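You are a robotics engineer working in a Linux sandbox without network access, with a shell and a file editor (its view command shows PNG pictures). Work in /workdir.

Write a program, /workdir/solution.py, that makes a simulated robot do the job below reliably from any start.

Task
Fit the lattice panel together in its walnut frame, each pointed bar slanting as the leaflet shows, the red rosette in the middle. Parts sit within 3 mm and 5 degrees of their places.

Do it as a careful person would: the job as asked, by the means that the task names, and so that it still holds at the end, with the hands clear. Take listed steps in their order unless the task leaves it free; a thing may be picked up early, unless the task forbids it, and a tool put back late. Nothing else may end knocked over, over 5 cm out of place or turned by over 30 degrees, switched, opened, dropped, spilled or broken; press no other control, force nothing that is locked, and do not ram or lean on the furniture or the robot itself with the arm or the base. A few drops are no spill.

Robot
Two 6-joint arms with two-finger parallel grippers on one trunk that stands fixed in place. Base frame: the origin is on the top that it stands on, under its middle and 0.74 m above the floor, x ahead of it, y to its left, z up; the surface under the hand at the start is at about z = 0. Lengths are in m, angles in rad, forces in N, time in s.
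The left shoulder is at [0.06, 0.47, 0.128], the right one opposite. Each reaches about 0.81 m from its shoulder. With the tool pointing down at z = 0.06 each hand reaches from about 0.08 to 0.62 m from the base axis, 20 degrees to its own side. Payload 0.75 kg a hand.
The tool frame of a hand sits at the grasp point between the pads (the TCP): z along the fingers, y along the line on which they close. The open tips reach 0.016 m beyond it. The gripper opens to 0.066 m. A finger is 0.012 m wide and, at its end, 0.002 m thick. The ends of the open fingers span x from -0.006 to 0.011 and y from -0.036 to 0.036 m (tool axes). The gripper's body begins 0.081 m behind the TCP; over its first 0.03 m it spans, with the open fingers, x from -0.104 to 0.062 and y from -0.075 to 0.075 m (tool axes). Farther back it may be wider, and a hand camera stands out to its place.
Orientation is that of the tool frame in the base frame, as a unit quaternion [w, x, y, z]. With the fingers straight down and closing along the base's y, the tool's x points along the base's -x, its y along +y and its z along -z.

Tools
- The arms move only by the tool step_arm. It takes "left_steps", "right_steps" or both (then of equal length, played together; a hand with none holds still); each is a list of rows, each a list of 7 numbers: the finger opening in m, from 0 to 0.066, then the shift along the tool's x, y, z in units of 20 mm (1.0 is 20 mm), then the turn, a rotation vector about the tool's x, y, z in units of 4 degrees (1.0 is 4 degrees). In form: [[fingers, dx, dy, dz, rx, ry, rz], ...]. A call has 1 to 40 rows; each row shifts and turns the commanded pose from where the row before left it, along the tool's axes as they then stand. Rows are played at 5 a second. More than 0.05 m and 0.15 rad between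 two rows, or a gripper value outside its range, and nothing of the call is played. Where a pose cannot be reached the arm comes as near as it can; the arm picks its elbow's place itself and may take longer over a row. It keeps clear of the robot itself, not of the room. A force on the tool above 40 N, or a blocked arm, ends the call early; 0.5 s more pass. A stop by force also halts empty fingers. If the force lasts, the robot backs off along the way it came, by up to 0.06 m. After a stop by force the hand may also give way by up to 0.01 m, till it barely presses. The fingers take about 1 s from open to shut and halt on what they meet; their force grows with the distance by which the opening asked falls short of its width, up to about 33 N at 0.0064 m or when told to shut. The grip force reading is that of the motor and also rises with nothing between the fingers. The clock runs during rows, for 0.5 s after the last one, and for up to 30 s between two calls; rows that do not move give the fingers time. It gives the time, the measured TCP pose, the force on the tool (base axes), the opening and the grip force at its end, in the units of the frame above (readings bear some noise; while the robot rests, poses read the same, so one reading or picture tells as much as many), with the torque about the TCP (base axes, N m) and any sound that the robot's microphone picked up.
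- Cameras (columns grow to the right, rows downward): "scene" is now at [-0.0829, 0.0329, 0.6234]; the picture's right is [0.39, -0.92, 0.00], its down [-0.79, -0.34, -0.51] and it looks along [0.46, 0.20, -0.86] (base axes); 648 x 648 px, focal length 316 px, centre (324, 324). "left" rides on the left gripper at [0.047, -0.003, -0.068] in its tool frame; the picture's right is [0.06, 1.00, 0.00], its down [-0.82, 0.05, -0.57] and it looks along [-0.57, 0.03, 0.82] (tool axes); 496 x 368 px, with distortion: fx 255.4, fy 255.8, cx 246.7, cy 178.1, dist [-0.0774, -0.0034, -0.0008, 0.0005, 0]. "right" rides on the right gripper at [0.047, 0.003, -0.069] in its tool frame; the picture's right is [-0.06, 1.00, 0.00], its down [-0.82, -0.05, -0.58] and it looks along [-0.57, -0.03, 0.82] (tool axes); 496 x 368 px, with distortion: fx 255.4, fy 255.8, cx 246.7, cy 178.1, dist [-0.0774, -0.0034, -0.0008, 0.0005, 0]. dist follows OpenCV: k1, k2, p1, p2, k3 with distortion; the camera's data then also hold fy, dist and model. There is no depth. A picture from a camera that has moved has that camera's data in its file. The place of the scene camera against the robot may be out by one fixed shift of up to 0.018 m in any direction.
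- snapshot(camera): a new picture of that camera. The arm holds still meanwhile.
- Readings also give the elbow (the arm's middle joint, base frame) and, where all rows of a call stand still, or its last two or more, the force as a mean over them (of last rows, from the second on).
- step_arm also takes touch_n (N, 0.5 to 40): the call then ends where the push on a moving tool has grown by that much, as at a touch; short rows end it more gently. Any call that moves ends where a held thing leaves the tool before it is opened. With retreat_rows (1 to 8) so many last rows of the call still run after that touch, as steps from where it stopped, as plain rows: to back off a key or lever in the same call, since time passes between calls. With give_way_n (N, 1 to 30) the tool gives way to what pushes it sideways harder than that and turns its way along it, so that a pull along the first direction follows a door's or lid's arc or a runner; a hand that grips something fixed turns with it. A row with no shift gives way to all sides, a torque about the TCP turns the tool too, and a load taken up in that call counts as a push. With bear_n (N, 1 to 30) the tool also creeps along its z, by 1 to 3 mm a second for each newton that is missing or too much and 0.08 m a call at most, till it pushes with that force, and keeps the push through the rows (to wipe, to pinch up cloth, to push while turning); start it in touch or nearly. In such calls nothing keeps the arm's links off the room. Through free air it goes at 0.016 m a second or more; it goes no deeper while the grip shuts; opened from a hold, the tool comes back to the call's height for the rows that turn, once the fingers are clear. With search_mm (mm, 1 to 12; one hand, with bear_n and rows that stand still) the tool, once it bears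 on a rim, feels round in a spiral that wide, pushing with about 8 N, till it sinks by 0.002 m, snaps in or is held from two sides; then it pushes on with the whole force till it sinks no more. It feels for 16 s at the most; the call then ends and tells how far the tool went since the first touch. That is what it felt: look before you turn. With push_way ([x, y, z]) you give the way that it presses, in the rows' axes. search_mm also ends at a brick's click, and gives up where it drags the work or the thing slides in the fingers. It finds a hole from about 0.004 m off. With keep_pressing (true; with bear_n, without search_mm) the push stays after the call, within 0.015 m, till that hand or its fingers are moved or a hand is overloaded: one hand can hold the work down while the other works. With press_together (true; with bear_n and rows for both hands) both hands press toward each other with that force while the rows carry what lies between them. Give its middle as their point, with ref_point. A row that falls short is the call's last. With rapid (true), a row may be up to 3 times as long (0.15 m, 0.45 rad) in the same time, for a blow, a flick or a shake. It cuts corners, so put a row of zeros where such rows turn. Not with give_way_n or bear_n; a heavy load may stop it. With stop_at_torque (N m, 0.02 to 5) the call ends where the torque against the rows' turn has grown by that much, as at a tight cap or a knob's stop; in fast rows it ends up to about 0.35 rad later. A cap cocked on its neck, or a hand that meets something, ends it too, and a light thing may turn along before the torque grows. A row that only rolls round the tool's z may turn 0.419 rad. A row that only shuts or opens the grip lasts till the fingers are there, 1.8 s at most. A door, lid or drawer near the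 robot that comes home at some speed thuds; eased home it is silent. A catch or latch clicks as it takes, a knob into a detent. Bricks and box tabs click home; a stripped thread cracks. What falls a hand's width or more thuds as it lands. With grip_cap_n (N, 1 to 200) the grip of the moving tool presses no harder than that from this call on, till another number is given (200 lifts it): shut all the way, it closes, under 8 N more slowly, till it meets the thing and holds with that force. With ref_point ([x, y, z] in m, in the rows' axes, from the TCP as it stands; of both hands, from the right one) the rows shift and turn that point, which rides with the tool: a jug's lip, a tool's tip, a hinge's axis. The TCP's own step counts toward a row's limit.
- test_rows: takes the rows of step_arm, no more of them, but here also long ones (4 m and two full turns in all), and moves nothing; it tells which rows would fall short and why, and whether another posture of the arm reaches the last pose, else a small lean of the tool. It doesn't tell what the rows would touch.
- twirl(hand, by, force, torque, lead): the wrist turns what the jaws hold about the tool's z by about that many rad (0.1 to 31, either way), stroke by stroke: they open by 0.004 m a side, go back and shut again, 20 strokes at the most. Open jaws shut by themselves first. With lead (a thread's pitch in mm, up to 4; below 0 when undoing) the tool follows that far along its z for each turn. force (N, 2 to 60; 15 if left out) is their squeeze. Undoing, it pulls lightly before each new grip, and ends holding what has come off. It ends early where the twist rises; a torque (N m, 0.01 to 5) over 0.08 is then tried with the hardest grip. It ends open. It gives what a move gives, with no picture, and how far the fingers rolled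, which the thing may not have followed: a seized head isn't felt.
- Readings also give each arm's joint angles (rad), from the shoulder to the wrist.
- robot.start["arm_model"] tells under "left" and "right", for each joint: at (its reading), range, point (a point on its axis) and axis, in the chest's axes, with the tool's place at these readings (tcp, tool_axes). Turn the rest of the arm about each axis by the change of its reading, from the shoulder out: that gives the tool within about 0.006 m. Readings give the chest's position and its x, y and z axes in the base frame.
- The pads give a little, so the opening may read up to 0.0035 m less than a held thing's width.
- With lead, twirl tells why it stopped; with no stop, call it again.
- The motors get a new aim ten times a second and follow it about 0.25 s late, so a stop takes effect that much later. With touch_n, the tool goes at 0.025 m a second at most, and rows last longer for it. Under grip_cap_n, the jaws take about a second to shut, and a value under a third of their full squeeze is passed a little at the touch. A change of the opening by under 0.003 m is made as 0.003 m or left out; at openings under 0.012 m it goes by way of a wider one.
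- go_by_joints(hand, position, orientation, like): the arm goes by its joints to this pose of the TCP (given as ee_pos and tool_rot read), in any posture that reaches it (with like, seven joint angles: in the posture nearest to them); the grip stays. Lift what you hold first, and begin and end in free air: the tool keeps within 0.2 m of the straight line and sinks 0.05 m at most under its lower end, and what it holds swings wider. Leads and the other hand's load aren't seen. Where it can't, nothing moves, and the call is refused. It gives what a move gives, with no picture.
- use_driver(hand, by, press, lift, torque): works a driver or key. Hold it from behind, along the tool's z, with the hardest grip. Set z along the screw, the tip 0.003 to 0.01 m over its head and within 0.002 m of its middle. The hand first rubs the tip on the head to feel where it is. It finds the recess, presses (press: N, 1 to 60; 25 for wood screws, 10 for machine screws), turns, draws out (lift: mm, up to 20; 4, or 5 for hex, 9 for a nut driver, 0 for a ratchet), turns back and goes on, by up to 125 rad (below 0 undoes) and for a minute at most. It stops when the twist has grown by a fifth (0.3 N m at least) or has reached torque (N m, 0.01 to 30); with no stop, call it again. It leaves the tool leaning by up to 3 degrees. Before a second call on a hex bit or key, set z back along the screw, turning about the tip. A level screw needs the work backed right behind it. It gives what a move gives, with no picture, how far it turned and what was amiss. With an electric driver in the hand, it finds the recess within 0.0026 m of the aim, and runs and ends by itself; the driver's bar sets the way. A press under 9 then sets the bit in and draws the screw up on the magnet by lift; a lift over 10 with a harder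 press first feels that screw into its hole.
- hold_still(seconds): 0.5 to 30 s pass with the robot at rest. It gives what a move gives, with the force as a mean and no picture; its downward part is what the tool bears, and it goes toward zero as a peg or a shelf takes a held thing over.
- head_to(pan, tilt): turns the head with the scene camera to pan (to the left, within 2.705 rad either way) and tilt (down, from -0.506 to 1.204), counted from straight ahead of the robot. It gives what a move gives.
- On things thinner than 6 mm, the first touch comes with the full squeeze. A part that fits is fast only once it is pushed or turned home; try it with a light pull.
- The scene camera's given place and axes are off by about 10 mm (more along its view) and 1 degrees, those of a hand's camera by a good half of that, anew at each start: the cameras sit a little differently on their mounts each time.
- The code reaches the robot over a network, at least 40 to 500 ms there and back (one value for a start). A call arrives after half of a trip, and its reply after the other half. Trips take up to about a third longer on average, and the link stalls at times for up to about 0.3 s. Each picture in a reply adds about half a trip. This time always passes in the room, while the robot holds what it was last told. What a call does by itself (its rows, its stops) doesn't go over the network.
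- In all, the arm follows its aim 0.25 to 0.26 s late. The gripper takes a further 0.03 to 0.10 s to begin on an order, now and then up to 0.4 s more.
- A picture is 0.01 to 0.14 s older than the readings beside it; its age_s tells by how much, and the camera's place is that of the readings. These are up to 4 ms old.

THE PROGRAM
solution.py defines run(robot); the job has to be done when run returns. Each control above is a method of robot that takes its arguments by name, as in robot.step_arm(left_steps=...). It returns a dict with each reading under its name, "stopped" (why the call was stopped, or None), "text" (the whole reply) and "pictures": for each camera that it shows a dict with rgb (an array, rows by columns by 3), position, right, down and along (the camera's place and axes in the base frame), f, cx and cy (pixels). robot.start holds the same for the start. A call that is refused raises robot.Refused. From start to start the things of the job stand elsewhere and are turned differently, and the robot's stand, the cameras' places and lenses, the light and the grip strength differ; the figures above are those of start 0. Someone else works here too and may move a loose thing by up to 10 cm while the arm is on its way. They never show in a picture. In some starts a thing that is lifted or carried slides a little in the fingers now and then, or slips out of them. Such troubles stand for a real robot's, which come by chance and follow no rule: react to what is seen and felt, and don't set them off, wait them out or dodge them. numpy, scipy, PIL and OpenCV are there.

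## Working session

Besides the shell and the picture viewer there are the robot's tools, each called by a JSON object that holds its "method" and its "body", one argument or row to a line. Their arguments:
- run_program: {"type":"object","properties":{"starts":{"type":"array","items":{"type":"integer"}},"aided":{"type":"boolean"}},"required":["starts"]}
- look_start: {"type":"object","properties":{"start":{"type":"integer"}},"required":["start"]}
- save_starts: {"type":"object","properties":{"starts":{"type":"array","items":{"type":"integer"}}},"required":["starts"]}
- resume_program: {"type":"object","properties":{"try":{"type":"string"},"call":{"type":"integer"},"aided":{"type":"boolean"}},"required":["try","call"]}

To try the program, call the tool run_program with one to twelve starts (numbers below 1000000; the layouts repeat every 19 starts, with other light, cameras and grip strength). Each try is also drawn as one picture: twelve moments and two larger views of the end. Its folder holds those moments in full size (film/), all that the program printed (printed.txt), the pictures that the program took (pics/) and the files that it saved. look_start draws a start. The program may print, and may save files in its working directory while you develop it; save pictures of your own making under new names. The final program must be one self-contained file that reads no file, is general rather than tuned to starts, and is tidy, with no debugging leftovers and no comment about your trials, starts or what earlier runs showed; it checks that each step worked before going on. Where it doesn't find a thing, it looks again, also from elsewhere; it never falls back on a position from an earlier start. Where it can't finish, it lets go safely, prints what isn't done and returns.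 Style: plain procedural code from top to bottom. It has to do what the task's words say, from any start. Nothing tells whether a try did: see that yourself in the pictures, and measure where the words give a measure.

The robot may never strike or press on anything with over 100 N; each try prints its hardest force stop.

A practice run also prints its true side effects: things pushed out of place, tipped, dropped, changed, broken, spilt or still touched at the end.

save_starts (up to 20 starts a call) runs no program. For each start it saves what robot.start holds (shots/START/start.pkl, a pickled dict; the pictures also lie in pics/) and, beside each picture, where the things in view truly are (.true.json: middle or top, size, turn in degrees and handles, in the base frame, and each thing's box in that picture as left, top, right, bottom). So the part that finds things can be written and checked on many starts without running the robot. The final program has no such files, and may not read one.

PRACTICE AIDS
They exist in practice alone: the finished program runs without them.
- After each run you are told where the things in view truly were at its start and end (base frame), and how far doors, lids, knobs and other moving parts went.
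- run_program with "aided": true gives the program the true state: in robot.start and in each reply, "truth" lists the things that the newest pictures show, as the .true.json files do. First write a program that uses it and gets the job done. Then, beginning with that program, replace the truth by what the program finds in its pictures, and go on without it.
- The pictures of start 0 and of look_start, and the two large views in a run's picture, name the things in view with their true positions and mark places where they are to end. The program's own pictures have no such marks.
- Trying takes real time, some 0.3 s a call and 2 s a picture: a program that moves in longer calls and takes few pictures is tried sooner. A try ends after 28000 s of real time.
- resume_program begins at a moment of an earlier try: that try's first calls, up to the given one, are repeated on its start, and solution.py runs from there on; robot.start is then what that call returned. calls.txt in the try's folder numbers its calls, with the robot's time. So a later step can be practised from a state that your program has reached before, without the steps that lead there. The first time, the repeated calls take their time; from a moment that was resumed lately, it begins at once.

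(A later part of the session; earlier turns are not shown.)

```bash
cd /workdir; cat src/c_arm.py src/b_find.py
```

```text
# ---------------------------------------------------------------- the arms

JOINTS = [0, 1, 3, 4, 5, 6]
FRICTION = np.array([4.5, 10, 7, 3.3, 3.3, 5]) * 1e-3
OPEN = 0.066
TRAVEL = 0.08
DOWN = np.diag([1.0, -1.0, -1.0])
WAIST = 1.335
NOTHING = np.zeros((0, 3))
BODY = np.array([(x, y, z) for z in (-0.081, -0.111) for x, y in
                 ((-0.104, -0.03), (-0.104, 0.03), (-0.03, -0.075), (-0.03, 0.075), (0.035, -0.075), (0.035, 0), (0.035, 0.075))]
                + [(-0.104, 0, -0.15), (0, -0.075, -0.081), (0, 0.075, -0.081)]
                + [(x, y, -0.2) for x in (-0.035, 0.035) for y in (-0.035, 0.035)])
CAMERA = np.array([(x, y, z) for x, z in ((0.064, -0.056), (0.075, -0.078)) for y in (-0.022, 0.022)])
FINGERS = np.array([(0, y, z) for y, z in ((-0.02, 0.012), (0.02, 0.012), (-0.045, -0.04), (0.045, -0.04))])
FINGER = np.array([(7.7, 0, 16), (-1.5, 0, 16), (-30, 5, -62), (-10, 100, -55), (19, 70, -37), (19, 24, -36), (7.7, 2, 16)]) * 1e-3


def make_arm(start, hand):
    model = start['arm_model'][hand]
    chest = placed(start['chest position'], squared(start['chest axes']))
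    axes = np.array(model['axis'])[JOINTS] @ chest[:3, :3].T
    home = chest @ placed(model['tcp'], squared(model['tool_axes']))
    at = np.array(model['at'])[JOINTS]
    return dict(hand=hand, at=at, read=at, home=home, aim=home, limits=np.array(model['range'])[JOINTS],
                axes=axes / np.linalg.norm(axes, axis=1)[:, None], points=apply(chest, np.array(model['point'])[JOINTS]),
                mount=inv(home) @ camera_pose(start['pictures'][hand]), errors=np.zeros(12), way=np.zeros(6),
                play=np.c_[np.zeros(6), FRICTION], doubt=FRICTION[:, None, None] ** 2 * np.diag([9, 0.1]),
                opening=OPEN, width=start[hand + '_gripper_width'], load=NOTHING, parked=False)


def forward(arm, q, jacobian=False):
    R, t = np.eye(3), np.zeros(3)
    axes, points = np.zeros((6, 3)), np.zeros((6, 3))
    for j in range(6):
        axes[j], points[j] = R @ arm['axes'][j], R @ arm['points'][j] + t
        S = turn(axes[j] * (q[j] - arm['at'][j]))
        R, t = S @ R, S @ (t - points[j]) + points[j]
    T = placed(t, R) @ arm['home']
    return (T, np.c_[np.cross(axes, T[:3, 3] - points), axes].T) if jacobian else T


def gap(A, B):
    """The shift and the turn from pose A to pose B, in base axes."""
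    return np.r_[B[:3, 3] - A[:3, 3], turn_of(B[:3, :3] @ A[:3, :3].T)]


def solve(arm, T, q):
    q = np.array(q, float)
    for _ in range(15):
        now, J = forward(arm, q, True)
        error = gap(now, T)
        if np.abs(error).max() < 2e-5:
            return q
        step = np.linalg.solve(J.T @ J + 1e-6 * np.eye(6), J.T @ error)
        q += step * min(1, 0.5 / np.abs(step).max())
    return None


def wrist_reach(arm, T):
    return np.linalg.norm(apply(T, [0, 0, -0.2]) - arm['points'][1])


def posture(arm, T):
    """The joint angles, elbow up, that put the tool at T with some room to spare; None if there are none."""
    if not 0.15 < wrist_reach(arm, T) < 0.592:
        return None
    out = apply(T, [0, 0, -0.2]) - arm['points'][1]
    side, bearing = np.sign(arm['axes'][0, 2]), np.arctan2(out[1], out[0])
    spread, rise = np.arccos(np.linalg.norm(out) / 0.607), np.arctan2(out[2], np.hypot(*out[:2]))
    q = np.array([side * bearing, 1.37 - rise - spread, 0.2 + 2 * spread, 0, np.pi / 2 + rise - spread, 0])
    now, J = forward(arm, q, True)
    q[5] = np.sign(J[5, 5]) * wrapped(yaw_of(T) - yaw_of(now))
    q = solve(arm, T, q)
    if q is None:
        return None
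    q[5] = wrapped(q[5] - arm['errors'][5]) + arm['errors'][5]
    room = np.minimum(q - arm['errors'][:6] - arm['limits'][:, 0], arm['limits'][:, 1] - q + arm['errors'][:6])
    return q if room.min() > 0.09 and q[4] > 0.2 and abs(q[0] - arm['errors'][0]) < WAIST + 0.01 else None


def joints(arm):
    return arm['read'] + arm['errors'][:6]


def tool(arm):
    return forward(arm, joints(arm))


def true_camera(arm, read, errors):
    return forward(arm, read + errors[:6]) @ arm['mount'] @ twist(errors[6:])


def take_reading(job, reply):
    for hand, arm in job['arms'].items():
        q = np.array(reply[hand + '_joint angles'])[JOINTS]
        T, J = forward(arm, q, True)
        arm['read'] = q + np.linalg.pinv(J[:3]) @ (reply[hand + '_ee_pos'] - T[:3, 3])
        arm['width'] = reply[hand + '_gripper_width']


def mask_fingers(view, T, width):
    for side in (-1, 1):
        outline = (FINGER + [0, width / 2, 0]) * [1, side, 1]
        cv2.fillPoly(view['fingers'], [pixels(view, apply(T, outline)).astype(np.int32)], 1)
    view['fingers'] = cv2.dilate(view['fingers'], np.ones((15, 15), np.uint8))


def look(job, arm):
    picture = job['robot'].snapshot(camera=arm['hand'])['pictures'][arm['hand']]
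    view = make_view(picture, arm.get('mat'))
    read = solve(arm, view['T'] @ inv(arm['mount']), arm['read'])
    arm.update(mat=view['mat'], read=arm['read'] if read is None else read)
    view['T'] = true_camera(arm, arm['read'], arm['errors'])
    mask_fingers(view, tool(arm), arm['width'])
    return view


def learn_play(arm, lag, distance):
    """Refines each joint's sag and friction from how far off its aim it came to rest after a move (a Kalman filter)."""
    P = arm['doubt'] + FRICTION[:, None, None] ** 2 * np.diag(np.array([1, 0.003]) * distance ** 2 + [0.01, 0.002])
    H = np.c_[np.ones(6), -arm['way']]
    PH = np.einsum('jab,jb->ja', P, H)
    gain = PH / ((PH * H).sum(1) + (0.2 * FRICTION) ** 2)[:, None]
    arm['play'] = arm['play'] + gain * (lag - (arm['play'] * H).sum(1))[:, None]
    arm['play'][:, 1] = np.clip(arm['play'][:, 1], 0.4 * FRICTION, 1.8 * FRICTION)
    arm['doubt'] = P - gain[:, :, None] * PH[:, None]


def follow(job, arm, path, opening=None, touching=False):
    """Takes the arm through these joint angles, a row each, aiming past the joints' friction. False if it was stopped."""
    arm['opening'] = arm['opening'] if opening is None else opening
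    arm['parked'] = False
    first = last = joints(arm)
    rows = []
    for q in path:
        moves = np.abs(q - last) > 0.0012
        arm['way'], last = np.where(moves, np.sign(q - last), arm['way']), np.where(moves, q, last)
        asked = q - arm['errors'][:6] - arm['play'][:, 0] + arm['way'] * arm['play'][:, 1]
        aim = forward(arm, asked)
        step = twist_of(inv(arm['aim']) @ aim)
        n = int(max(np.linalg.norm(step[:3]) / 0.048, np.linalg.norm(step[3:]) / 0.145)) + 1
        for k in range(n):
            shift = turn(-step[3:] * k / n) @ step[:3] / n
            rows.append([float(v) for v in (arm['opening'], *shift / 0.02, *step[3:] / n / np.radians(4))])
        arm['aim'] = aim
    for k in range(0, len(rows), 40):
        reply = job['robot'].step_arm(**{arm['hand'] + '_steps': rows[k:k + 40]})
        take_reading(job, reply)
        if reply['stopped'] or 'out of reach' in reply['text']:
            arm.update(aim=forward(arm, arm['read']), way=np.zeros(6))
            return False
    if not touching:
        learn_play(arm, arm['read'] - asked, np.linalg.norm((joints(arm) - first)[1:5]))
    return True


def between(A, B, t):
    d = gap(A, B) * t
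    return placed(A[:3, 3] + d[:3], turn(d[3:]) @ A[:3, :3])


def glide(job, arm, poses, opening=None, touching=False, pace=0.02):
    """Takes the tool in straight lines through these poses, by pace a row at the most."""
    path, A = [joints(arm)], tool(arm)
    for B in poses:
        d = gap(A, B)
        n = int(max(np.linalg.norm(d[:3]), 0.15 * np.linalg.norm(d[3:])) / pace) + 1
        for k in range(1, n + 1):
            path.append(solve(arm, between(A, B, k / n), path[-1]))
            if path[-1] is None:
                return False
        A = B
    return follow(job, arm, path[1:], opening, touching)


def settle(job, arm, T, within=0.001, tries=4):
    """Corrects the tool's pose until the readings put it at T."""
    for _ in range(tries):
        error = gap(tool(arm), T)
        if max(np.linalg.norm(error[:3]), 0.1 * np.linalg.norm(error[3:])) < within:
            return True
        if not glide(job, arm, [T]):
            return False
    return np.linalg.norm(gap(tool(arm), T)[:3]) < 0.004


def grip(job, arm, opening, rows=1):
    """Moves the fingers alone."""
    arm['opening'] = opening
    take_reading(job, job['robot'].step_arm(**{arm['hand'] + '_steps': [[opening, 0, 0, 0, 0, 0, 0]] * rows}))


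def raised(T, height):
    return placed([0, 0, height]) @ T


def carried(Ts, points):
    return np.einsum('...ij,nj->...ni', Ts[..., :3, :3], points) + Ts[..., None, :3, 3]


def clearance(job, Ts, load):
    """How far a hand at each of these poses, with what it holds, stays from the leaflets, the trunk and the arms' bases."""
    P = carried(Ts, np.vstack([BODY, FINGERS, CAMERA, load]))
    room = np.minimum(easel_distance(job['easels'], P), np.hypot(P[..., 0], P[..., 1]) - np.where(P[..., 2] < 0.03, 0.05, 0.035))
    radius = np.repeat([0.088, 0.088, 0.06, 0.07], [len(BODY), len(FINGERS), len(CAMERA), len(load)])
    for arm in job['arms'].values():
        off = np.linalg.norm(P[..., :2] - arm['points'][1, :2], axis=-1)
        room = np.minimum(room, np.maximum(off - radius, P[..., 2] - 0.22))
    return room.min(-1)


def strain(job, arm, Ts):
    """How awkward each of these working poses and the way down to it are: 0 if easy, infinite if out of reach."""
    above = Ts.copy()
    above[..., 2, 3] = np.maximum(above[..., 2, 3], TRAVEL)
    both = np.stack([Ts, above])
    out = carried(both, [[0, 0, -0.2]])[..., 0, :] - arm['points'][1]
    reach, bearing = np.linalg.norm(out, axis=-1), np.arctan2(out[0, ..., 1], out[0, ..., 0])
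    waist = np.abs(bearing - np.sign(arm['axes'][0, 2]) * arm['errors'][0])
    slope = np.arcsin(out[..., 2] / reach) - np.arccos(np.minimum(reach / 0.607, 1))
    forearm = np.stack([np.cos(bearing) * np.cos(slope), np.sin(bearing) * np.cos(slope), np.sin(slope)], -1)
    hinge = np.cross(forearm, Ts[..., :3, 2])
    bend = np.linalg.norm(hinge, axis=-1)
    roll = np.arccos(np.clip((hinge * Ts[..., :3, 1]).sum(-1) / (bend + 1e-9), -1, 1))
    room = clearance(job, both, NOTHING).min(0)
    low = carried(Ts, np.vstack([BODY, CAMERA]))[..., 2].min(-1)
    margins = np.stack([(0.59 - reach.max(0)) / 0.04, (reach.min(0) - 0.155) / 0.03, (WAIST - waist) / 0.05, (2.75 - roll.max(0)) / 0.3,
                        (bend.min(0) - 0.3) / 0.2, (room - 0.008) / 0.03, (low - 0.022) / 0.025])
    return np.where(margins.min(0) > 0, 6 * (np.maximum(1 - margins, 0) ** 2).sum(0), np.inf)


def spread_out(arm, stops):
    path = []
    for a, b in zip(stops, stops[1:]):
        speed = forward(arm, (a + b) / 2, True)[1] @ (b - a)
        n = int(max(np.linalg.norm(speed[:3]) / 0.035, np.linalg.norm(speed[3:]) / 0.125)) + 1
        path += [a + (b - a) * k / n for k in range(1, n + 1)]
    return path


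def travel(job, arm, T, opening=None):
    """Takes the tool to T above the things on the table, by the shortest way round that stays clear."""
    for other in job['arms'].values():
        if other is not arm and not other['parked'] and not park(job, other):
            return False
    return swing(job, arm, T, opening)


def swing(job, arm, T, opening=None):
    now = tool(arm)
    if now[2, 3] < TRAVEL - 0.015 and not glide(job, arm, [raised(now, TRAVEL - now[2, 3])]):
        return False
    a, b, goal = joints(arm), posture(arm, raised(T, max(0, TRAVEL - T[2, 3]))), posture(arm, T)
    if b is None or goal is None:
        return False
    ways = [[a, b], [a, np.r_[a[:5], b[5]], b], [a, np.r_[b[:5], a[5]], b]]
    for radius in (0.44, 0.36, 0.28):
        tucked = posture(arm, placed(np.r_[arm['points'][1, :2] + [radius, 0], max(now[2, 3], TRAVEL + 0.01)], turn([0, 0, np.pi]) @ DOWN))
        via = [[np.r_[waist, tucked[1:5], roll] for roll in (a[5], b[5])] for waist in (a[0], b[0])]
        ways += [[a, via[0][0], via[1][1], b], [a, via[0][0], via[0][1], via[1][1], b], [a, via[0][0], via[1][0], via[1][1], b]]
    best = None
    for stops in ways:
        path = spread_out(arm, stops + [goal])
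        poses = np.array([forward(arm, q) for q in path])
        room = np.minimum(clearance(job, poses, arm['load']), poses[:, 2, 3] - min(TRAVEL, T[2, 3]) + 0.035)
        cost = len(path) + 3000 * np.maximum(0.02 - room, 0).max() + 300 * np.maximum(0.02 - room, 0).sum()
        if best is None or cost < best[0]:
            best = cost, path
        if room.min() > 0.02 and stops is ways[0]:
            break
    return follow(job, arm, best[1], opening)


def park(job, arm):
    T = placed(np.r_[arm['points'][1, :2] + [0.27, 0], 0.27], turn([0, 0, np.pi]) @ DOWN)
    arm['parked'] = swing(job, arm, T) or swing(job, arm, T)
    return arm['parked']


# ---------------------------------------------------------------- finding things

SHAPES = dict(frame=frame_shape(), lower=strip_shape(True), upper=strip_shape(False), bar=bar_shape(), rosette=rosette_shape())
# per kind: materials, half length, half width and height
OUTLINES = dict(frame=([WALNUT], 0.1077, 0.1077, 0.022), strip=([MAPLE, WHITE], 0.0965, 0.004, 0.018),
                bar=([OAK], 0.037, 0.004, 0.018), rosette=([RED], 0.0275, 0.0275, 0.026))
SORT = dict(frame='frame', strip='strip', lower='strip', upper='strip', bar='bar', rosette='rosette')
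LEAN = 0.364
TABLE = (np.array([0.33, 0.0]), np.array([0.36, 0.8]))


def table_grid(centre, half, cell):
    xs, ys = (c + np.arange(-h, h + cell / 2, cell) for c, h in zip(centre, np.broadcast_to(half, 2)))
    return np.stack(np.meshgrid(xs, ys, 0.0, indexing='ij'), -1)[:, :, 0]


def seen_at(view, P):
    """The likelihood of each material where the view shows these points; all zero outside the picture."""
    ahead = (P - view['T'][:3, 3]) @ view['T'][:3, 2] > 0.02
    return sample(view['likely'], np.where(ahead[..., None], pixels(view, P), -9))


def outline_masks(kind, yaw, cell):
    """From above: the inside of a thing, a band along its sides and the spots beyond its ends."""
    _, length, width, _ = OUTLINES[kind]
    n = int(np.ceil((np.hypot(length, width) + 0.014) / cell))
    x, y = np.meshgrid(np.arange(-n, n + 1) * cell, np.arange(-n, n + 1) * cell, indexing='ij')
    u, v = np.abs(x * np.cos(yaw) + y * np.sin(yaw)), np.abs(y * np.cos(yaw) - x * np.sin(yaw))
    if kind == 'frame':
        off = np.abs(np.maximum(u, v) - 0.1) - 0.0077
    elif kind == 'rosette':
        off = np.hypot(u, v) - length
    else:
        off = np.maximum(u - length, v - width)
    band = (off > 0.005) & (off < 0.011)
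    masks = [off < -0.001, band, band & (v < width) if width < length else band]
    return [m.astype(np.float32) / m.sum() for m in masks]


def find_things(view, kind, centre, half, cell, least=0.5):
    """Places (score, pose) where the view shows a thing of this kind standing on the table, the best first."""
    materials, length, width, height = OUTLINES[kind]
    grid = table_grid(centre, np.add(half, length), cell)
    levels = np.stack([seen_at(view, grid + [0, 0, height * k]) for k in (0.3 if kind == 'frame' else 0.15, 0.5, 0.85)])
    hidden = 1 - levels.sum(-1) + levels[..., BLACK]
    solid = (levels[..., materials].sum(-1) + 0.45 * hidden).min(0)
    ground = (levels[..., MAT] + levels[..., FELT] + 0.45 * hidden).max(0)
    beside = solid if kind == 'frame' else (solid + 1 - ground) / 2
    yaws = np.radians(dict(frame=np.arange(-45, 45, 3), strip=np.arange(-90, 90, 2.5), bar=np.arange(-90, 90, 6), rosette=[0])[kind])
    scores = []
    for yaw in yaws:
        inside, band, ends = outline_masks(kind, yaw, cell)
        scores.append(cv2.filter2D(solid, -1, inside - 0.3 * ends, borderType=cv2.BORDER_CONSTANT) - 0.8 * cv2.filter2D(beside, -1, band))
    scores = np.array(scores)
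    best, which = scores.max(0), scores.argmax(0)
    best[(np.abs(grid[..., :2] - centre) > half).any(-1)] = 0
    found = []
    while best.max() > least and len(found) < 12:
        at = np.unravel_index(best.argmax(), best.shape)
        T = flat(*grid[at][:2], 0 if kind == 'frame' else height / 2, yaws[which[at]])
        found.append((best[at], T))
        best[(np.abs(apply(inv(T), grid)[..., :2]) < [length + 0.012, width + 0.009]).all(-1)] = 0
    return found


def find_easels(views):
    """For each y of the table, the x from which on a leaflet or the wall stands on it, leaning back."""
    grid = table_grid(*TABLE, 0.004)
    covered = np.zeros(grid.shape[:2], np.uint8)
    for view in views:
        levels = np.stack([seen_at(view, grid + [LEAN * z, 0, z]) for z in np.arange(0.002, 0.16, 0.013)])
        paper = levels[..., MAPLE] + levels[..., WHITE]
        here = (paper[0] > 0.5) & (paper.mean(0) > 0.3) & (levels[..., MAT].max(0) < 0.5) & (grid[..., 0] > 0.3)
        covered |= cv2.morphologyEx(here.astype(np.uint8), cv2.MORPH_OPEN, np.ones((1, 9), np.uint8))
    covered[-1] = 1
    foot = covered.argmax(0)
    foot = cv2.morphologyEx(foot.astype(np.uint8)[None], cv2.MORPH_OPEN, np.ones((1, 25), np.uint8))[0]
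    free = (np.arange(len(grid))[:, None] < foot).astype(np.uint8)
    distance = (cv2.distanceTransform(free, cv2.DIST_L2, 5) - cv2.distanceTransform(1 - free, cv2.DIST_L2, 5)) * 0.004
    return dict(y=grid[0, :, 1], x=grid[foot, 0, 0], corner=grid[0, 0, :2], distance=distance)


def easel_distance(easels, P):
    cells = np.rint((np.stack([P[..., 0] - LEAN * P[..., 2], P[..., 1]], -1) - easels['corner']) / 0.004).astype(int)
    cells = np.clip(cells, 0, np.array(easels['distance'].shape) - 1)
    return np.maximum(easels['distance'][cells[..., 0], cells[..., 1]], P[..., 2] - 0.28)


def read_slants(view, easels):
    """The leaflet's view from above: per cell, row by row, how clearly its bar rises (+) or falls (-) to the right."""
    ys, zs = np.arange(0.7, -0.5, -0.001), np.arange(0.2, -0.02, -0.001)
    foot = np.interp(ys, easels['y'], cv2.medianBlur(easels['x'].astype(np.float32)[None], 5)[0])
    uv = pixels(view, np.stack(np.broadcast_arrays(foot + LEAN * zs[:, None], ys, zs[:, None]), -1))
    likely = sample(view['likely'], uv)
    dark = (likely[..., [WALNUT, FELT, OAK, RED]].sum(-1) > 0.5).astype(np.uint8)
    panel = None
    for contour in cv2.findContours(dark, cv2.RETR_EXTERNAL, cv2.CHAIN_APPROX_NONE)[0]:
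        (u, v), size, angle = rect = cv2.minAreaRect(contour)
        square = 60 < min(size) and max(size) < min(140, 1.25 * min(size)) and cv2.contourArea(contour) > 0.85 * size[0] * size[1]
        if square and abs(wrapped(angle, 90)) < 9 and likely[int(v), int(u), RED] > 0.5:
            panel = contour[:, 0]
    if panel is None:
        return None
    rim_px = uv[panel[:, 1], panel[:, 0]].astype(np.float32)
    corners = rim_px[[(panel @ d).argmax() for d in ([-1, -1], [1, -1], [1, 1], [-1, 1])]]
    centre = corners.mean(0)
    corners = centre + (corners - centre) * np.sqrt(cv2.contourArea(rim_px) / cv2.contourArea(corners))
    to_picture = cv2.getPerspectiveTransform(np.float32([[-1, -1], [1, -1], [1, 1], [-1, 1]]) * np.float32(0.1077), np.float32(corners))
    steps = np.r_[-0.02:-0.007:6j, 0.007:0.02:6j]
    cells = np.array([(c, r) for r in (-0.064, 0, 0.064) for c in (-0.064, 0, 0.064)])
    lines = cells[:, None, None] + np.array([[1, -1], [1, 1]])[:, None] * steps[:, None]
    red = sample(view['rgb'], cv2.perspectiveTransform(lines.reshape(-1, len(steps), 2), to_picture))[..., 0].reshape(9, 2, -1).mean(-1)
    return np.log(red[:, 0] / red[:, 1]).reshape(3, 3)
```

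```bash
cd /workdir; cat src/d_survey.py src/e_plan.py
```

```text
# ---------------------------------------------------------------- looking round and calibrating

ARM_SIGMA = np.r_[0.012, 0.012, 0.012, 0.03, 0.03, 0.06, 0.006, 0.006, 0.008, 0.01, 0.01, 0.01]
PANS = (0.45, 0.0, -0.45)


def scene_views(job):
    for arm in job['arms'].values():
        if not arm['parked']:
            park(job, arm)
    views = []
    for pan, fix in zip(PANS, job['fixes']):
        job['robot'].head_to(pan=pan, tilt=1.0)
        views.append(make_view(job['robot'].snapshot(camera='scene')['pictures']['scene']))
        views[-1]['T'] = fix @ views[-1]['T']
    return views


def level(T, z=0.0):
    return flat(T[0, 3], T[1, 3], z, yaw_of(T))


def quarter_turn(T, like):
    """The turn by whole right angles that brings T's heading nearest to that of another pose."""
    return flat(0, 0, 0, np.round((yaw_of(like) - yaw_of(T)) / (np.pi / 2)) * np.pi / 2)


def frame_in(view, near, half, cell, least=0.4):
    """The frame as a view of uncertain pose shows it, fitted with full freedom; None if it isn't found."""
    for _, T in find_things(view, 'frame', near, half, cell, least)[:1]:
        body = dict(shape=SHAPES['frame'], T=T, sigma=np.r_[0.02, 0.02, 0.012, 0.04, 0.04, 0.06])
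        span = view['f'] * 0.012 / np.linalg.norm(view['T'][:3, 3] - T[:3, 3])
        if fit(view, [body], [max(2, round(span * k)) for k in (1.5, 1, 0.5, 0.25, 0, 0)]) and body['support'] > 0.45 and body['met'] > 40:
            return body
    return None


def frame_on_table(views):
    found = [f for view in views for f in find_things(view, 'frame', *TABLE, 0.004, 0.35)]
    return max(found, key=lambda f: f[0])[1] if found else None


def adjust(job):
    """Finds the joints' offsets, the cameras' seats and the frame's place that best explain all sightings of the frame.
    False, with nothing changed, if they can't be explained."""
    arms = list(job['arms'].values())
    sigma = np.r_[ARM_SIGMA, ARM_SIGMA, 0.05, 0.05, 0.2]
    guess = job['frame']

    def misfit(z):
        x = z * sigma
        frame = guess @ flat(x[24], x[25], 0, x[26])
        out = [z]
        for k, arm in enumerate(arms):
            for read, seen, whiten in arm['sightings']:
                out.append(whiten @ twist_of(inv(true_camera(arm, read, x[12 * k:12 * k + 12]) @ seen) @ frame))
        return np.concatenate(out)

    result = least_squares(misfit, np.r_[arms[0]['errors'], arms[1]['errors'], 0, 0, 0] / sigma, max_nfev=15)
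    note('adjust', [len(arm['sightings']) for arm in arms], 'worst %.1f %.1f' % (np.abs(result.fun[:27]).max(), np.abs(result.fun[27:]).max()))  #D
    if np.abs(result.fun).max() > 4.5:
        return False
    x = result.x * sigma
    job['frame'] = guess @ flat(x[24], x[25], 0, x[26])
    for k, arm in enumerate(arms):
        arm['errors'] = x[12 * k:12 * k + 12]
    return True


def viewpoint(job, arm, bearing, back, height, aside):
    """A pose from which the hand's camera faces the frame, as near as the arm allows to the one asked for."""
    centre, shoulder = job['frame'][:2, 3], arm['points'][1, :2]
    way = np.arctan2(*(shoulder - centre)[::-1]) + bearing
    wanted = centre + back * np.array([np.cos(way), np.sin(way)])
    spots = table_grid(wanted, 0.2, 0.02).reshape(-1, 3)[:, :2]
    spots = spots[np.linalg.norm(spots - centre, axis=1) > 0.06]
    poses = np.array([flat(*spot, height, np.arctan2(*(spot - centre)[::-1]) + aside) @ placed([0, 0, 0], DOWN) for spot in spots])
    return poses[(strain(job, arm, poses) + np.linalg.norm(spots - wanted, axis=1) / 0.03).argmin()]


def calibrate(job, arm):
    """Looks at the frame from several sides to learn where the hand and its camera truly are. False if the sightings disagree."""
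    for stand in ((0, 0.13, 0.16, 0), (-0.8, 0.09, 0.09, -0.3), (-1.6, 0.11, 0.15, 0), (0, 0.07, 0.08, 0.3),
                  (0.8, 0.11, 0.15, 0.3), (1.6, 0.09, 0.09, 0), (0, 0.18, 0.1, -0.3)):
        if not travel(job, arm, viewpoint(job, arm, *stand), OPEN):
            continue
        view = look(job, arm)
        body = frame_in(view, job['frame'][:2, 3], 0.07, 0.003, 0.25)
        if body is None:
            save('noframe', view)  #D
            continue
        turned = quarter_turn(body['T'], job['frame'])
        cov = np.kron(np.eye(2), turned[:3, :3].T) @ body['cov'] @ np.kron(np.eye(2), turned[:3, :3])
        whiten = np.linalg.inv(np.linalg.cholesky(4 * cov + np.diag(np.r_[[3e-4] * 3, [1.5e-3] * 3] ** 2)))
        arm['sightings'].append((arm['read'], inv(view['T']) @ body['T'] @ turned, whiten))
        if not adjust(job):
            return False
    return len(arm['sightings']) >= 3


def footprint_distance(kind, T, P):
    """How far points lie, seen from above, outside a thing of this kind at T."""
    _, length, width, _ = OUTLINES[SORT[kind]]
    local = np.abs(apply(inv(level(T)), P)[..., :2])
    if kind == 'rosette':
        return np.linalg.norm(local, axis=-1) - length
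    off = local - [length, width]
    return np.linalg.norm(np.maximum(off, 0), axis=-1) + np.minimum(off.max(-1), 0)


def list_parts(job, views, least=0.52):
    """What the scene views show of loose parts on the table."""
    parts = []
    for kind in ('strip', 'bar', 'rosette'):
        found = sorted((f for view in views for f in find_things(view, kind, *TABLE, 0.003, least)), key=lambda f: -f[0])
        for _, T in found:
            same = any(p['kind'] == kind and footprint_distance(kind, p['T'], T[:3, 3]) < 0.011 for p in parts)
            if not same and easel_distance(job['easels'], T[:3, 3]) > 0 and footprint_distance('frame', job['frame'], T[:3, 3]) > 0:
                parts.append(dict(kind=kind, T=T))
    return parts


def survey(job, least=0.52):
    """Finds the frame and the loose parts anew, with both arms out of the way."""
    views = scene_views(job)
    T = frame_on_table(views)
    if T is not None:
        job['frame'] = T @ quarter_turn(T, job['frame'])
    job['parts'] = list_parts(job, views, least)
    note('survey', job['frame'][:2, 3] * 1e3, [p['kind'] for p in job['parts']])  #D


def begin(robot):
    """Finds the frame, calibrates both hands and the scene camera on it, reads the leaflet and lists the parts."""
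    job = dict(robot=robot, arms={hand: make_arm(robot.start, hand) for hand in ('left', 'right')}, fixes=[np.eye(4)] * len(PANS),
               easels=find_easels([make_view(robot.start['pictures']['scene'])]), places=[], parts=[], ready=False)
    DBG['job'] = job  #D
    views = scene_views(job)
    for _ in range(5):
        job.update(easels=find_easels(views), frame=frame_on_table(views))
        for arm in job['arms'].values():
            arm.update(sightings=[], errors=np.zeros(12))
        before = views
        agreed = job['frame'] is not None and all(calibrate(job, arm) for arm in job['arms'].values())
        views = scene_views(job)
        if not agreed:
            continue
        seen = [[frame_in(view, job['frame'][:2, 3], 0.06, 0.003) for view in pair] for pair in zip(before, views)]
        shifts = [gap(a['T'] @ quarter_turn(a['T'], b['T']), b['T']) for a, b in seen if a and b]
        note('shifts', [mm(d) for d in shifts])  #D
        if shifts and min(np.hypot(d[0], d[1]) + 0.1 * abs(d[5]) for d in shifts) < 0.004:
            break
    else:
        return job
    for k, (view, (_, body)) in enumerate(zip(views, seen)):
        if body is not None:
            job['fixes'][k] = job['frame'] @ inv(body['T'] @ quarter_turn(body['T'], job['frame']))
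            view['T'] = job['fixes'][k] @ view['T']
    job['easels'] = find_easels(views)
    job['parts'] = list_parts(job, views)
    slants = [s for s in (read_slants(view, job['easels']) for view in views + before) if s is not None]
    note('slants', len(slants), np.sum(slants, 0).round(1).tolist(), [p['kind'] for p in job['parts']])  #D
    if slants:
        job.update(places=list_places(np.sum(slants, 0)), ready=True)
    return job


def list_places(slants):
    """Where each part belongs, in the frame's axes."""
    places = [('lower', flat(x, 0, 0.0153, np.pi / 2)) for x in (0.032, -0.032)]
    places += [('upper', flat(0, y, 0.0153, 0)) for y in (0.032, -0.032)]
    places += [('rosette', flat(0, 0, 0.0193, np.pi / 4))]
    places += [('bar', flat(0.064 * (1 - r), 0.064 * (1 - c), 0.0153, -np.sign(slants[r, c]) * np.pi / 4))
               for r in range(3) for c in range(3) if (r, c) != (1, 1)]
    return [dict(kind=kind, T=T, done=False) for kind, T in places]


# ---------------------------------------------------------------- choosing grasps

PITCHES = np.radians([0, 12, -12, 23, -23, 33, -33])
ROLLS = np.radians([0, 10, -10, 20, -20])
# per sort: where the fingertips take hold, along it and above its middle, their opening, and its tilt on entering the frame
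HOLDS = dict(strip=(0.07, -0.004, 0.026, 0.06), bar=(0, -0.004, 0.026, 0.12), rosette=(0, 0.002, OPEN, 0.17))
# per sort: how far its feet lie from its middle, along it and below it
FEET = dict(strip=(0.0965, 0.009), bar=(0.039, 0.009), rosette=(0.0195, 0.013))
TIP = placed([0.0035, 0, 0.016])


def grasp(sort, pitch, roll=0.0):
    """The tool's pose in a part's own axes; the camera is over the part's +x end."""
    along, height, opening, _ = HOLDS[sort]
    height += 0.005 * abs(np.sin(pitch)) + (0.5 if sort == 'rosette' else 0.25) * opening * abs(np.sin(roll))
    return placed([along, 0, height], turn([roll, 0, 0]) @ turn([0, pitch, 0]) @ DOWN) @ inv(TIP)


def headings(sort, T, ways):
    """The poses that are the same as T for a part of this sort; a round one is given in so many ways."""
    n = ways if sort == 'rosette' else 2
    return np.array([T @ flat(0, 0, 0, 2 * np.pi * k / n) for k in range(n)])


def free_room(job, P, but=None):
    """How far points on the table lie from the frame and the loose parts."""
    things = [dict(kind='frame', T=job['frame'])] + [p for p in job['parts'] if p is not but]
    return np.min([footprint_distance(t['kind'], t['T'], P) for t in things], axis=0)


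def picking(job, arm, part):
    """The strain of picking a part up, for each pitch of the tool; and the best heading and roll for each."""
    sort = SORT[part['kind']]
    poses = headings(sort, part['T'], 16)
    rolls = ROLLS[:1] if sort == 'rosette' else ROLLS
    Ts = poses[:, None, None] @ np.array([[grasp(sort, pitch, roll) for pitch in PITCHES] for roll in rolls])
    span = HOLDS[sort][2] / 2 + 0.005
    room = free_room(job, carried(Ts, [(x, y, 0.005) for x in (-0.005, 0.012) for y in (-span, span)]), part).min(-1)
    cost = strain(job, arm, Ts) + 8 * np.abs(rolls)[:, None] + np.maximum(0.004 - room, 0) / 0.001
    cost = cost.reshape(-1, len(PITCHES))
    return cost.min(0), [(poses[k // len(rolls)], rolls[k % len(rolls)]) for k in cost.argmin(0)]


def entering(job, arm, place, grasps):
    """The strain of fitting a part into its place, by heading and grasp; and the headings."""
    sort = SORT[place['kind']]
    poses = headings(sort, place['T'], 4)
    stages = np.array([leaning(sort, -0.002, 0, 0.018, 0, 0), leaning(sort, 0.002, 0, 0, HOLDS[sort][3], 0)])
    return strain(job, arm, (job['frame'] @ poses)[None, :, None] @ stages[:, None, None] @ grasps).max(0), poses


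def leaning(sort, back, side, sink, tilt, swing):
    """A part's pose against its seat: the foot of its leading end drawn back, aside and sunk below the strips' tops,
    and the rest tilted up and swung about that foot."""
    length, half = FEET[sort]
    return placed([length - back, side, 0.018 - half - sink], turn([0, 0, swing]) @ turn([0, tilt, 0])) @ placed([-length, 0, half])


def resting_spots(job, part):
    """Poses on the free table where a part could be set down to be gripped anew, and the strain for lack of room at each."""
    sort = SORT[part['kind']]
    _, length, width, height = OUTLINES[sort]
    along = HOLDS[sort][0]
    spots = np.array([flat(x, y, height / 2, yaw) for x in np.arange(0.13, 0.5, 0.025) for y in np.arange(-0.3, 0.31, 0.025)
                      for yaw in np.arange(6) * np.pi / 6])
    reach = 0.036 if sort == 'rosette' else 0.018
    P = carried(spots, [(x, 0, 0) for x in np.linspace(-length, length, 9)] + [(x, y, 0) for x in (-along, along) for y in (-reach, reach)])
    room = np.minimum(free_room(job, P, part), easel_distance(job['easels'], P) - 0.01).min(-1)
    return spots[room > 0.012], np.maximum(0.03 - room[room > 0.012], 0) / 0.005


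def handing_on(job, part, places, arm, grasps):
    """For each grasp, the least strain of setting the part down where some arm can take it on to one of the places, and that pose."""
    sort = SORT[part['kind']]
    spots, cramped = resting_spots(job, part)
    spots = np.stack([spots, spots @ flat(0, 0, 0, np.pi)])
    later = np.array([grasp(sort, pitch) for pitch in PITCHES])
    onward = np.full(spots.shape[1], np.inf)
    for other in job['arms'].values():
        fitting = np.min([entering(job, other, place, later)[0].min(0) for place in places], axis=0) + 4 * np.abs(PITCHES)
        onward = np.minimum(onward, (strain(job, other, spots[:, :, None] @ later).min(0) + fitting).min(-1, initial=np.inf))
    cost = (strain(job, arm, spots[:, :, None] @ grasps) + (onward + cramped)[:, None]).reshape(-1, len(grasps))
    if not len(cost):
        return np.full(len(grasps), np.inf), [None] * len(grasps)
    return cost.min(0), spots.reshape(-1, 4, 4)[cost.argmin(0)]


def next_move(job, places):
    """Which loose part to take next, with which arm and pitch, and for which of the places; None if no part can be reached."""
    kind = places[0]['kind']
    parts = [p for p in job['parts'] if p['kind'] in (kind, SORT[kind])]
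    arms = list(job['arms'].values())
    if not parts:
        return None
    grasps = np.array([grasp(SORT[kind], pitch) for pitch in PITCHES])
    picks = np.array([[picking(job, arm, part)[0] + 4 * np.abs(PITCHES) + 0.5 * arm['parked'] + 5 * part.get('misses', 0)
                       for arm in arms] for part in parts])
    fits = np.array([[entering(job, arm, place, grasps)[0].min(0) for arm in arms] for place in places])
    direct = picks[:, None] + fits[None]
    cost = np.minimum(direct.min((2, 3)), 12 + np.minimum(picks.min((1, 2))[:, None] + fits.min((1, 2)), 1000))
    for i, j in sorted(zip(*linear_sum_assignment(cost)), key=lambda pair: cost[pair]):
        ways, place = direct[i, j], places[j]
        if ways.min() > cost[i, j]:
            relayed = np.array([pick + handing_on(job, parts[i], [place], arm, grasps)[0] for pick, arm in zip(picks[i], arms)])
            if relayed.min() + 4 < ways.min():
                ways = relayed
        if np.isfinite(ways.min()):
            a, p = np.unravel_index(ways.argmin(), ways.shape)
            note('move', kind, parts[i]['T'][:2, 3] * 1e3, '->', place['T'][:2, 3] * 1e3, arms[a]['hand'], 'pitch %.0f' % np.degrees(PITCHES[p]), 'cost %.1f direct %.1f' % (ways.min(), direct[i, j].min()))  #D
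            return dict(part=parts[i], arm=arms[a], pitch=p, place=place, direct=ways.min() == direct[i, j].min())
    return None
```

```bash
cd /workdir; cat src/f_place.py src/x_debug.py build.py
```

```text
# ---------------------------------------------------------------- picking up and setting down

IN_HAND = np.array([0.002, 0.0007, 0.0015, 0.015, 0.04, 0.012])
WIDTHS = dict(strip=(0.004, 0.0105), bar=(0.004, 0.0105), rosette=(0.047, 0.058))


def backed(T, distance):
    return T @ placed([0, 0, -distance])


def notch_side(view, T):
    """Above 0 if the strip's notches are on top, below 0 if they are underneath."""
    near = np.sign(apply(inv(T), view['T'][:3, 3])[1])
    xs = np.array([-0.032, 0.032])[:, None] + np.r_[-0.002, 0, 0.002, -0.014, -0.012, 0.012, 0.014]
    seen = [sample(view['rgb'], pixels(view, apply(T, np.stack(np.broadcast_arrays(xs, near * y, z), -1))))[..., 0]
            for y, z in ((-0.002, 0.009), (0.004, -0.005))]
    top, foot = (np.log((s[:, 3:].mean(1) + 8) / (s[:, :3].mean(1) + 8)).mean() for s in seen)
    note('notch %.2f %.2f' % (top, foot), [t['tilt'] for t in truth('maple') if np.linalg.norm(t['centre'][:2] - T[:2, 3]) < 0.015])  #D
    return top - foot


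def locate(job, arm, part, half):
    """Looks at a loose part from close by and corrects its pose. False if it isn't there."""
    view = look(job, arm)
    sort, T = SORT[part['kind']], part['T']
    found = [P for _, P in find_things(view, sort, T[:2, 3], half, 0.0015, 0.4) if footprint_distance('frame', job['frame'], P[:3, 3]) > 0]
    for P in sorted(found, key=lambda P: np.linalg.norm(P[:2, 3] - T[:2, 3]))[:2]:
        body = dict(shape=SHAPES['upper' if part['kind'] == 'strip' else part['kind']], T=P,
                    sigma=np.array([0.004, 0.004, 0.0003, 0, 0, 0 if sort == 'rosette' else 0.06]))
        e = fit(view, [body], (8, 4, 2, 2))
        note('locate', part['kind'], mm(gap(T, body['T'])), 'support %.2f met %.0f' % (body['support'], body['met']))  #D
        save('locate', view, e)  #D
        if body['support'] > 0.6 and body['met'] > 15:
            part['T'] = body['T']
            side = notch_side(view, part['T']) if part['kind'] == 'strip' else 0
            if abs(side) > 0.12:
                part['kind'] = 'lower' if side > 0 else 'upper'
            return True
    save('notfound', view)  #D
    return False


def hold_on(job, move):
    """The tool's pose for gripping the move's part where it now lies; None if it is out of reach."""
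    cost, ways = picking(job, move['arm'], move['part'])
    T, roll = ways[move['pitch']]
    return T @ grasp(SORT[move['part']['kind']], PITCHES[move['pitch']], roll) if np.isfinite(cost[move['pitch']]) else None


def see_held(arm, view, others=()):
    """Fits the held part to the view, also where it has slid or swung in the fingers. The fitted body, or None if it is gone."""
    best = None
    for slide, swing_by in ((0, 0), (0, 0.15), (0, -0.15), (0.008, 0), (0, 0.4), (0, -0.4), (0, 0.8), (0, -0.8)):
        T = tool(arm) @ placed([0, 0, 0.008 + slide], turn([0, swing_by, 0])) @ placed([0, 0, -0.008]) @ arm['held']
        body = dict(shape=SHAPES[arm['kind']], T=T, sigma=IN_HAND * [1, 1, 1, 1, 1, arm['kind'] != 'rosette'])
        fit(view, [body, *others], (6, 3, 2) if best is None else (16, 8, 4, 2))
        if best is None and body['support'] < 0.8:
            body['T'] = T
            fit(view, [body, *others], (24, 12, 6, 3, 2))
        if best is None or body['support'] > best['support']:
            best = body
        if best['support'] > 0.75:
            break
    return best if best['support'] > 0.45 else None


def take_note(arm, T):
    arm['held'] = inv(tool(arm)) @ T
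    arm['load'] = apply(arm['held'], SHAPES[arm['kind']]['points'][::25])


def holding(arm):
    low, high = WIDTHS[SORT[arm['kind']]]
    return low < arm['width'] < high


def let_go(job, arm, opening):
    grip(job, arm, opening, 2)
    arm['load'] = NOTHING
    return glide(job, arm, [raised(tool(arm), 0.05)], touching=True)


def fetch(job, move):
    """Finds the move's part, grips and lifts it. False if the hand is empty afterwards."""
    arm, part, kind = move['arm'], move['part'], move['place']['kind']
    sort = SORT[kind]
    part['misses'] = part.get('misses', 0) + 1
    over = backed(hold_on(job, move), 0.06)
    if part['kind'] == 'strip':
        sides = np.array([over @ placed([0, y, 0]) for y in (0.05, -0.05, 0.03, -0.03, 0)])
        over = sides[(strain(job, arm, sides) + [0, 0, 2, 2, 9]).argmin()]
    if not travel(job, arm, over, OPEN):
        return False
    if not locate(job, arm, part, 0.04):
        job['parts'] = [p for p in job['parts'] if p is not part]
        return False
    if part['kind'] != kind:
        part['misses'] -= part['kind'] != 'strip'
        return False
    for _ in range(3):
        T = hold_on(job, move)
        if T is None:
            return False
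        over = backed(T, 0.03)
        far = np.linalg.norm(gap(tool(arm), over)[3:]) > 0.3
        if not (travel if far else glide)(job, arm, over if far else [over], HOLDS[sort][2]) or not locate(job, arm, part, 0.012):
            return False
        T = hold_on(job, move)
        if T is not None and np.linalg.norm(gap(tool(arm), backed(T, 0.03)) * [1, 1, 1, 0.1, 0.1, 0.1]) < 0.005:
            break
    else:
        return False
    if not glide(job, arm, [backed(T, 0.02), T], pace=0.007) or not settle(job, arm, T, 0.002, 2):
        glide(job, arm, [backed(T, 0.04)], touching=True)
        return False
    note('at grasp', mm(gap(tool(arm), T)), DBG['reply'][arm['hand'] + '_wrist_force'])  #D
    grip(job, arm, 0.0)
    arm.update(kind=kind, held=inv(grasp(sort, PITCHES[move['pitch']])))
    note('width %.1f' % (arm['width'] * 1e3))  #D
    if not holding(arm):
        let_go(job, arm, HOLDS[sort][2])
        return False
    job['parts'] = [p for p in job['parts'] if p is not part]
    glide(job, arm, [raised(tool(arm), 0.03)], pace=0.008)
    view = look(job, arm)
    body = see_held(arm, view) if holding(arm) else None
    save('held', view)  #D
    if body is None:
        note('not held', arm['width'])  #D
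        glide(job, arm, [T], touching=True, pace=0.008)
        let_go(job, arm, HOLDS[sort][2])
        job['parts'].append(part)
        return False
    note('held', mm(twist_of(inv(tool(arm) @ arm['held']) @ body['T'])), 'support %.2f met %.0f width %.1f' % (body['support'], body['met'], arm['width'] * 1e3))  #D
    take_note(arm, body['T'])
    return True


def set_down(job, arm, spot):
    """Stands the held part on the table at this pose."""
    if not travel(job, arm, raised(spot @ inv(arm['held']), 0.03)) or not holding(arm):
        return False
    body = see_held(arm, look(job, arm))
    if body is not None:
        take_note(arm, body['T'])
    T = spot @ inv(arm['held'])
    glide(job, arm, [raised(T, 0.005)], pace=0.008)
    glide(job, arm, [raised(T, -0.0015)], touching=True, pace=0.002)
    job['parts'].append(dict(kind=arm['kind'], T=level(tool(arm) @ arm['held'], spot[2, 3])))
    let_go(job, arm, HOLDS[SORT[arm['kind']]][2])
    return True


# ---------------------------------------------------------------- fitting

SEATED = np.array([0.0004, 0.0004, 0.0002, 0.01, 0.002, 0.004])


def panel(job, T, sigma=(0.004, 0.004, 0.003, 0.015, 0.015, 0.02)):
    """The frame at T and the parts in it, as bodies to be fitted."""
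    return [dict(shape=SHAPES['frame'], T=T, sigma=np.array(sigma))] + [
        dict(shape=SHAPES[p['kind']], T=T @ p['T'], sigma=SEATED, rides=True, place=p) for p in job['places'] if p['done']]


def fixed(bodies):
    return [dict(shape=b['shape'], T=b['T']) for b in bodies]


def see_panel(job, view, near, others):
    """Fits the frame and the parts in it to the view, from a pose or from anywhere near it. The bodies, or None."""
    for wide in (False, True):
        if wide:
            found = find_things(view, 'frame', near[:2, 3], 0.11, 0.003, 0.2)
            if not found:
                break
            near = found[0][1] @ quarter_turn(found[0][1], near)
        bodies = panel(job, near)
        fit(view, bodies + fixed(others), (20, 12, 6, 3) if wide else (12, 6, 3))
        e = fit(view, bodies + others, (3, 2))
        if not wide or DBG.get('all'):  #D
            save('watch', view, e)  #D
        if bodies[0]['support'] > 0.65 and bodies[0]['met'] > 40:
            job['frame'] = level(bodies[0]['T'])
            return bodies
        note('no panel %.2f %.0f' % (bodies[0]['support'], bodies[0]['met']))  #D
    return None


def feet(sort, X):
    """How far the leading and the trailing foot of a part lie from where they belong, given its pose against its seat."""
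    points = np.array([[1, 0, -1], [-1, 0, -1]]) * [FEET[sort][0], 0, FEET[sort][1]]
    return apply(X, points) - points


def watch(job, arm, seat):
    """Looks at the held part and the panel. Gives the frame's pose as this hand sees it and how far the part's feet are off, or None."""
    if not holding(arm):
        return None
    view = look(job, arm)
    body = see_held(arm, view, fixed(panel(job, job['seen'])))
    if body is None:
        save('lost', view)  #D
        return None
    body['sigma'] = body['sigma'] / 3
    bodies = see_panel(job, view, job['seen'], [body])
    if bodies is None:
        return None
    slid = twist_of(inv(tool(arm) @ arm['held']) @ body['T'])  #D
    moved = twist_of(inv(job['seen']) @ bodies[0]['T'])  #D
    take_note(arm, body['T'])
    job['seen'] = bodies[0]['T']
    off = feet(SORT[arm['kind']], inv(job['seen'] @ seat) @ body['T'])
    note('   feet', off[0] * 1e3, off[1] * 1e3, 'slid', mm(slid), 'frame', mm(moved), 'sup %.2f %.2f' % (body['support'], bodies[0]['support']), 'F', DBG['reply'][arm['hand'] + '_wrist_force'], 'n', DBG['n'], true_feet(job, arm, seat))  #D
    return off


def pose_for(job, arm, seat, *lean):
    return job['seen'] @ seat @ leaning(SORT[arm['kind']], *lean) @ inv(arm['held'])


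def sweep(n, cycles):
    """Shares of a way, each with a swing to and fro that dies down at the end."""
    t = np.arange(1, n + 1) / n
    return zip(t, np.sin(2 * np.pi * cycles * t) * np.minimum(1, 3 * (1 - t)))


def enter(job, arm, seat):
    """One go at putting the held part in: its leading foot first, pushed home, then the rest. True if both feet are in."""
    sort = SORT[arm['kind']]
    tilt, length = HOLDS[sort][3], 2 * FEET[sort][0]
    note('  hover')  #D
    for _ in range(3):
        if not glide(job, arm, [pose_for(job, arm, seat, 0.002, 0, -0.005, tilt, 0)], pace=0.008):
            return False
        off = watch(job, arm, seat)
        if off is None:
            return False
        if np.abs(off[0] - [-0.002, 0, 0.023]).max() < 0.0015:
            break
    note('  lead')  #D
    path = [pose_for(job, arm, seat, 0.002, 0, 0.002, tilt, 0)]
    if sort == 'strip':
        path += [pose_for(job, arm, seat, 0.002, 0.0017 * w, 0.003 + 0.004 * t, tilt + 0.03 * t, 0) for t, w in sweep(24, 2)]
    else:
        path += [pose_for(job, arm, seat, 0.002, 0, 0.006, tilt, 0)]
    off = watch(job, arm, seat) if glide(job, arm, path, touching=True, pace=0.002) else None
    if off is None or off[0, 2] > (0.0142 if sort == 'strip' else 0.015):
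        return False
    note('  home')  #D
    sink = 0.018 - off[0, 2]
    poised = np.arcsin((sink + 0.004) / length)
    path = [pose_for(job, arm, seat, sink * poised - 0.0016, 0, sink, poised, 0)]
    off = watch(job, arm, seat) if glide(job, arm, path, touching=True, pace=0.001) else None
    if off is None:
        return False
    note('  trail')  #D
    back, side, sink = -off[0, 0], off[0, 1], 0.018 - off[0, 2]
    path = [pose_for(job, arm, seat, back - 0.001 * t, side, sink + 0.002 * t, poised * (1 - t), 0.0017 * w / length) for t, w in sweep(24, 2)]
    off = watch(job, arm, seat) if glide(job, arm, path, touching=True, pace=0.002) else None
    return off is not None and off[:, 2].max() < 0.014


def insert(job, arm, place):
    """Fits the held part into its place and lets go of it. False if the part isn't in."""
    sort = SORT[arm['kind']]
    cost, seats = entering(job, arm, place, inv(arm['held'])[None])
    seat = seats[cost.argmin()]
    job['seen'] = job['frame']
    above = (0.002, 0, -0.022, HOLDS[sort][3], 0)
    if not travel(job, arm, pose_for(job, arm, seat, *above)):
        return False
    for _ in range(6):
        if watch(job, arm, seat) is None:
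            return False
        if enter(job, arm, seat):
            break
        note('  RETRY')  #D
        glide(job, arm, [raised(tool(arm), 0.025)], touching=True, pace=0.005)
    else:
        return False
    note('  down')  #D
    off = feet(sort, inv(job['seen'] @ seat) @ tool(arm) @ arm['held'])
    glide(job, arm, [pose_for(job, arm, seat, -off[:, 0].mean(), off[:, 1].mean(), 0.013 if sort == 'rosette' else 0.0165, 0, 0)], touching=True, pace=0.002)
    off = watch(job, arm, seat)
    let_go(job, arm, OPEN if sort == 'rosette' else 0.02)
    place['done'] = True
    view = look(job, arm)
    bodies = see_panel(job, view, job['seen'], [])
    note('  after', bodies and ['%.2f' % b['support'] for b in bodies])  #D
    return True


def run(robot):
    robot = Spy(robot)  #D
    job = begin(robot)
    try:  #D
        for kind in ('lower', 'upper', 'rosette', 'bar'):
            for _ in range(25):
                places = [p for p in job['places'] if p['kind'] == kind and not p['done']]
                if not places:
                    break
                move = next_move(job, places)
                if move is None:
                    survey(job)
                    continue
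                arm = move['arm']
                if not fetch(job, move):
                    continue
                if move['direct'] and insert(job, arm, move['place']):
                    continue
                if not holding(arm):
                    note('LOST')  #D
                    return
                spot = handing_on(job, dict(kind=kind), [move['place']], arm, inv(arm['held'])[None])[1][0]
                set_down(job, arm, spot)
                if move['direct']:
                    job['fails'] = job.get('fails', 0) + 1
                    if job['fails'] > 2:
                        return
    finally:  #D
        note('done', [int(p['done']) for p in job['places']])  #D
        for arm in job['arms'].values():
            park(job, arm)
        dump(job)  #D


import os, pickle, time
np.set_printoptions(precision=1, suppress=True, linewidth=190)
START = int(os.getcwd().split('start')[-1]) if 'start' in os.getcwd() else 0
LOG = []
DBG = dict(truth=None, time=0, n=0, reply=None)


def draw(view, e=None, s=1):
    im = cv2.resize(view['rgb'].astype(np.uint8), None, fx=s, fy=s, interpolation=cv2.INTER_CUBIC)
    if e is not None:
        for uv, f, g, h in zip(e['uv'], e['found'], e['good'], e['hidden']):
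            cv2.circle(im, tuple(int(round(v)) for v in (uv + 0.5) * s - 0.5), s // 2, (0, 255, 0) if g else (0, 0, 255) if h else (255, 0, 0) if f else (255, 0, 255), -1)
    return im


def note(*a):
    print("%4.0f" % DBG["time"], *a)


def save(name, view, e=None, s=2):
    DBG['n'] += 1
    cv2.imwrite('d%03d_%s.jpg' % (DBG['n'], name), draw(view, e, s)[..., ::-1])


def mm(d):
    return np.r_[np.asarray(d[:3]) * 1e3, np.degrees(d[3:])]


def truth(name):
    return [t for t in DBG['truth'] or [] if name in t['name']]


class Spy:
    def __init__(self, robot):
        self.robot, self.start, self.Refused = robot, robot.start, robot.Refused
        DBG['truth'] = robot.start.get('truth')

    def __getattr__(self, name):
        def call(**kw):
            r = getattr(self.robot, name)(**kw)
            if r.get('truth'):
                DBG['truth'] = r['truth']
            if 'time' in r:
                DBG['time'] = r['time']
            if name == 'step_arm':
                DBG['reply'] = r
                extra = [l for l in r['text'].split('\n') if not l.startswith(('time', 'left_', 'right_', 'chest', 'head', 'left joints', 'right joints', 'truth', 'stops so far'))]
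                if r['stopped'] or extra:
                    print('  t=%.0f' % DBG['time'], 'STOP' if r['stopped'] else 'note', r['stopped'], [x[:200] for x in extra[:3]])
            LOG.append((name, kw, r))
            return r
        return call


def true_feet(job, arm, seat):
    fr = truth('lattice frame')
    ps = truth(dict(strip='maple', bar='oak bar', rosette='rosette')[SORT[arm['kind']]])
    if not fr or not ps:
        return ''
    F = flat(*fr[0]['centre'][:2], 0, np.radians(fr[0]['yaw']))
    F = F @ quarter_turn(F, job['frame'])
    c = (tool(arm) @ arm['held'])[:3, 3]
    p = min(ps, key=lambda t: np.linalg.norm(t['centre'] - c))
    return 'true %s tilt %s' % (apply(inv(F @ seat), p['centre']) * 1e3, p['tilt'])


def dump(job):
    print('\n' * 60)
    pickle.dump((job['robot'].start, LOG, {k: v for k, v in job.items() if k != 'robot'}), open('log.pkl', 'wb'))
import sys, re
final = len(sys.argv) > 1
names = 'a_vision b_find c_arm d_survey e_plan f_place'.split() + ([] if final else ['x_debug'])
s = ''.join(open('src/%s.py' % f).read() for f in names)
if final:
    s = ''.join(l for l in s.splitlines(True) if not l.rstrip().endswith('#D'))
open('solution.py', 'w').write(s)
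compile(s, 'solution.py', 'exec')
```

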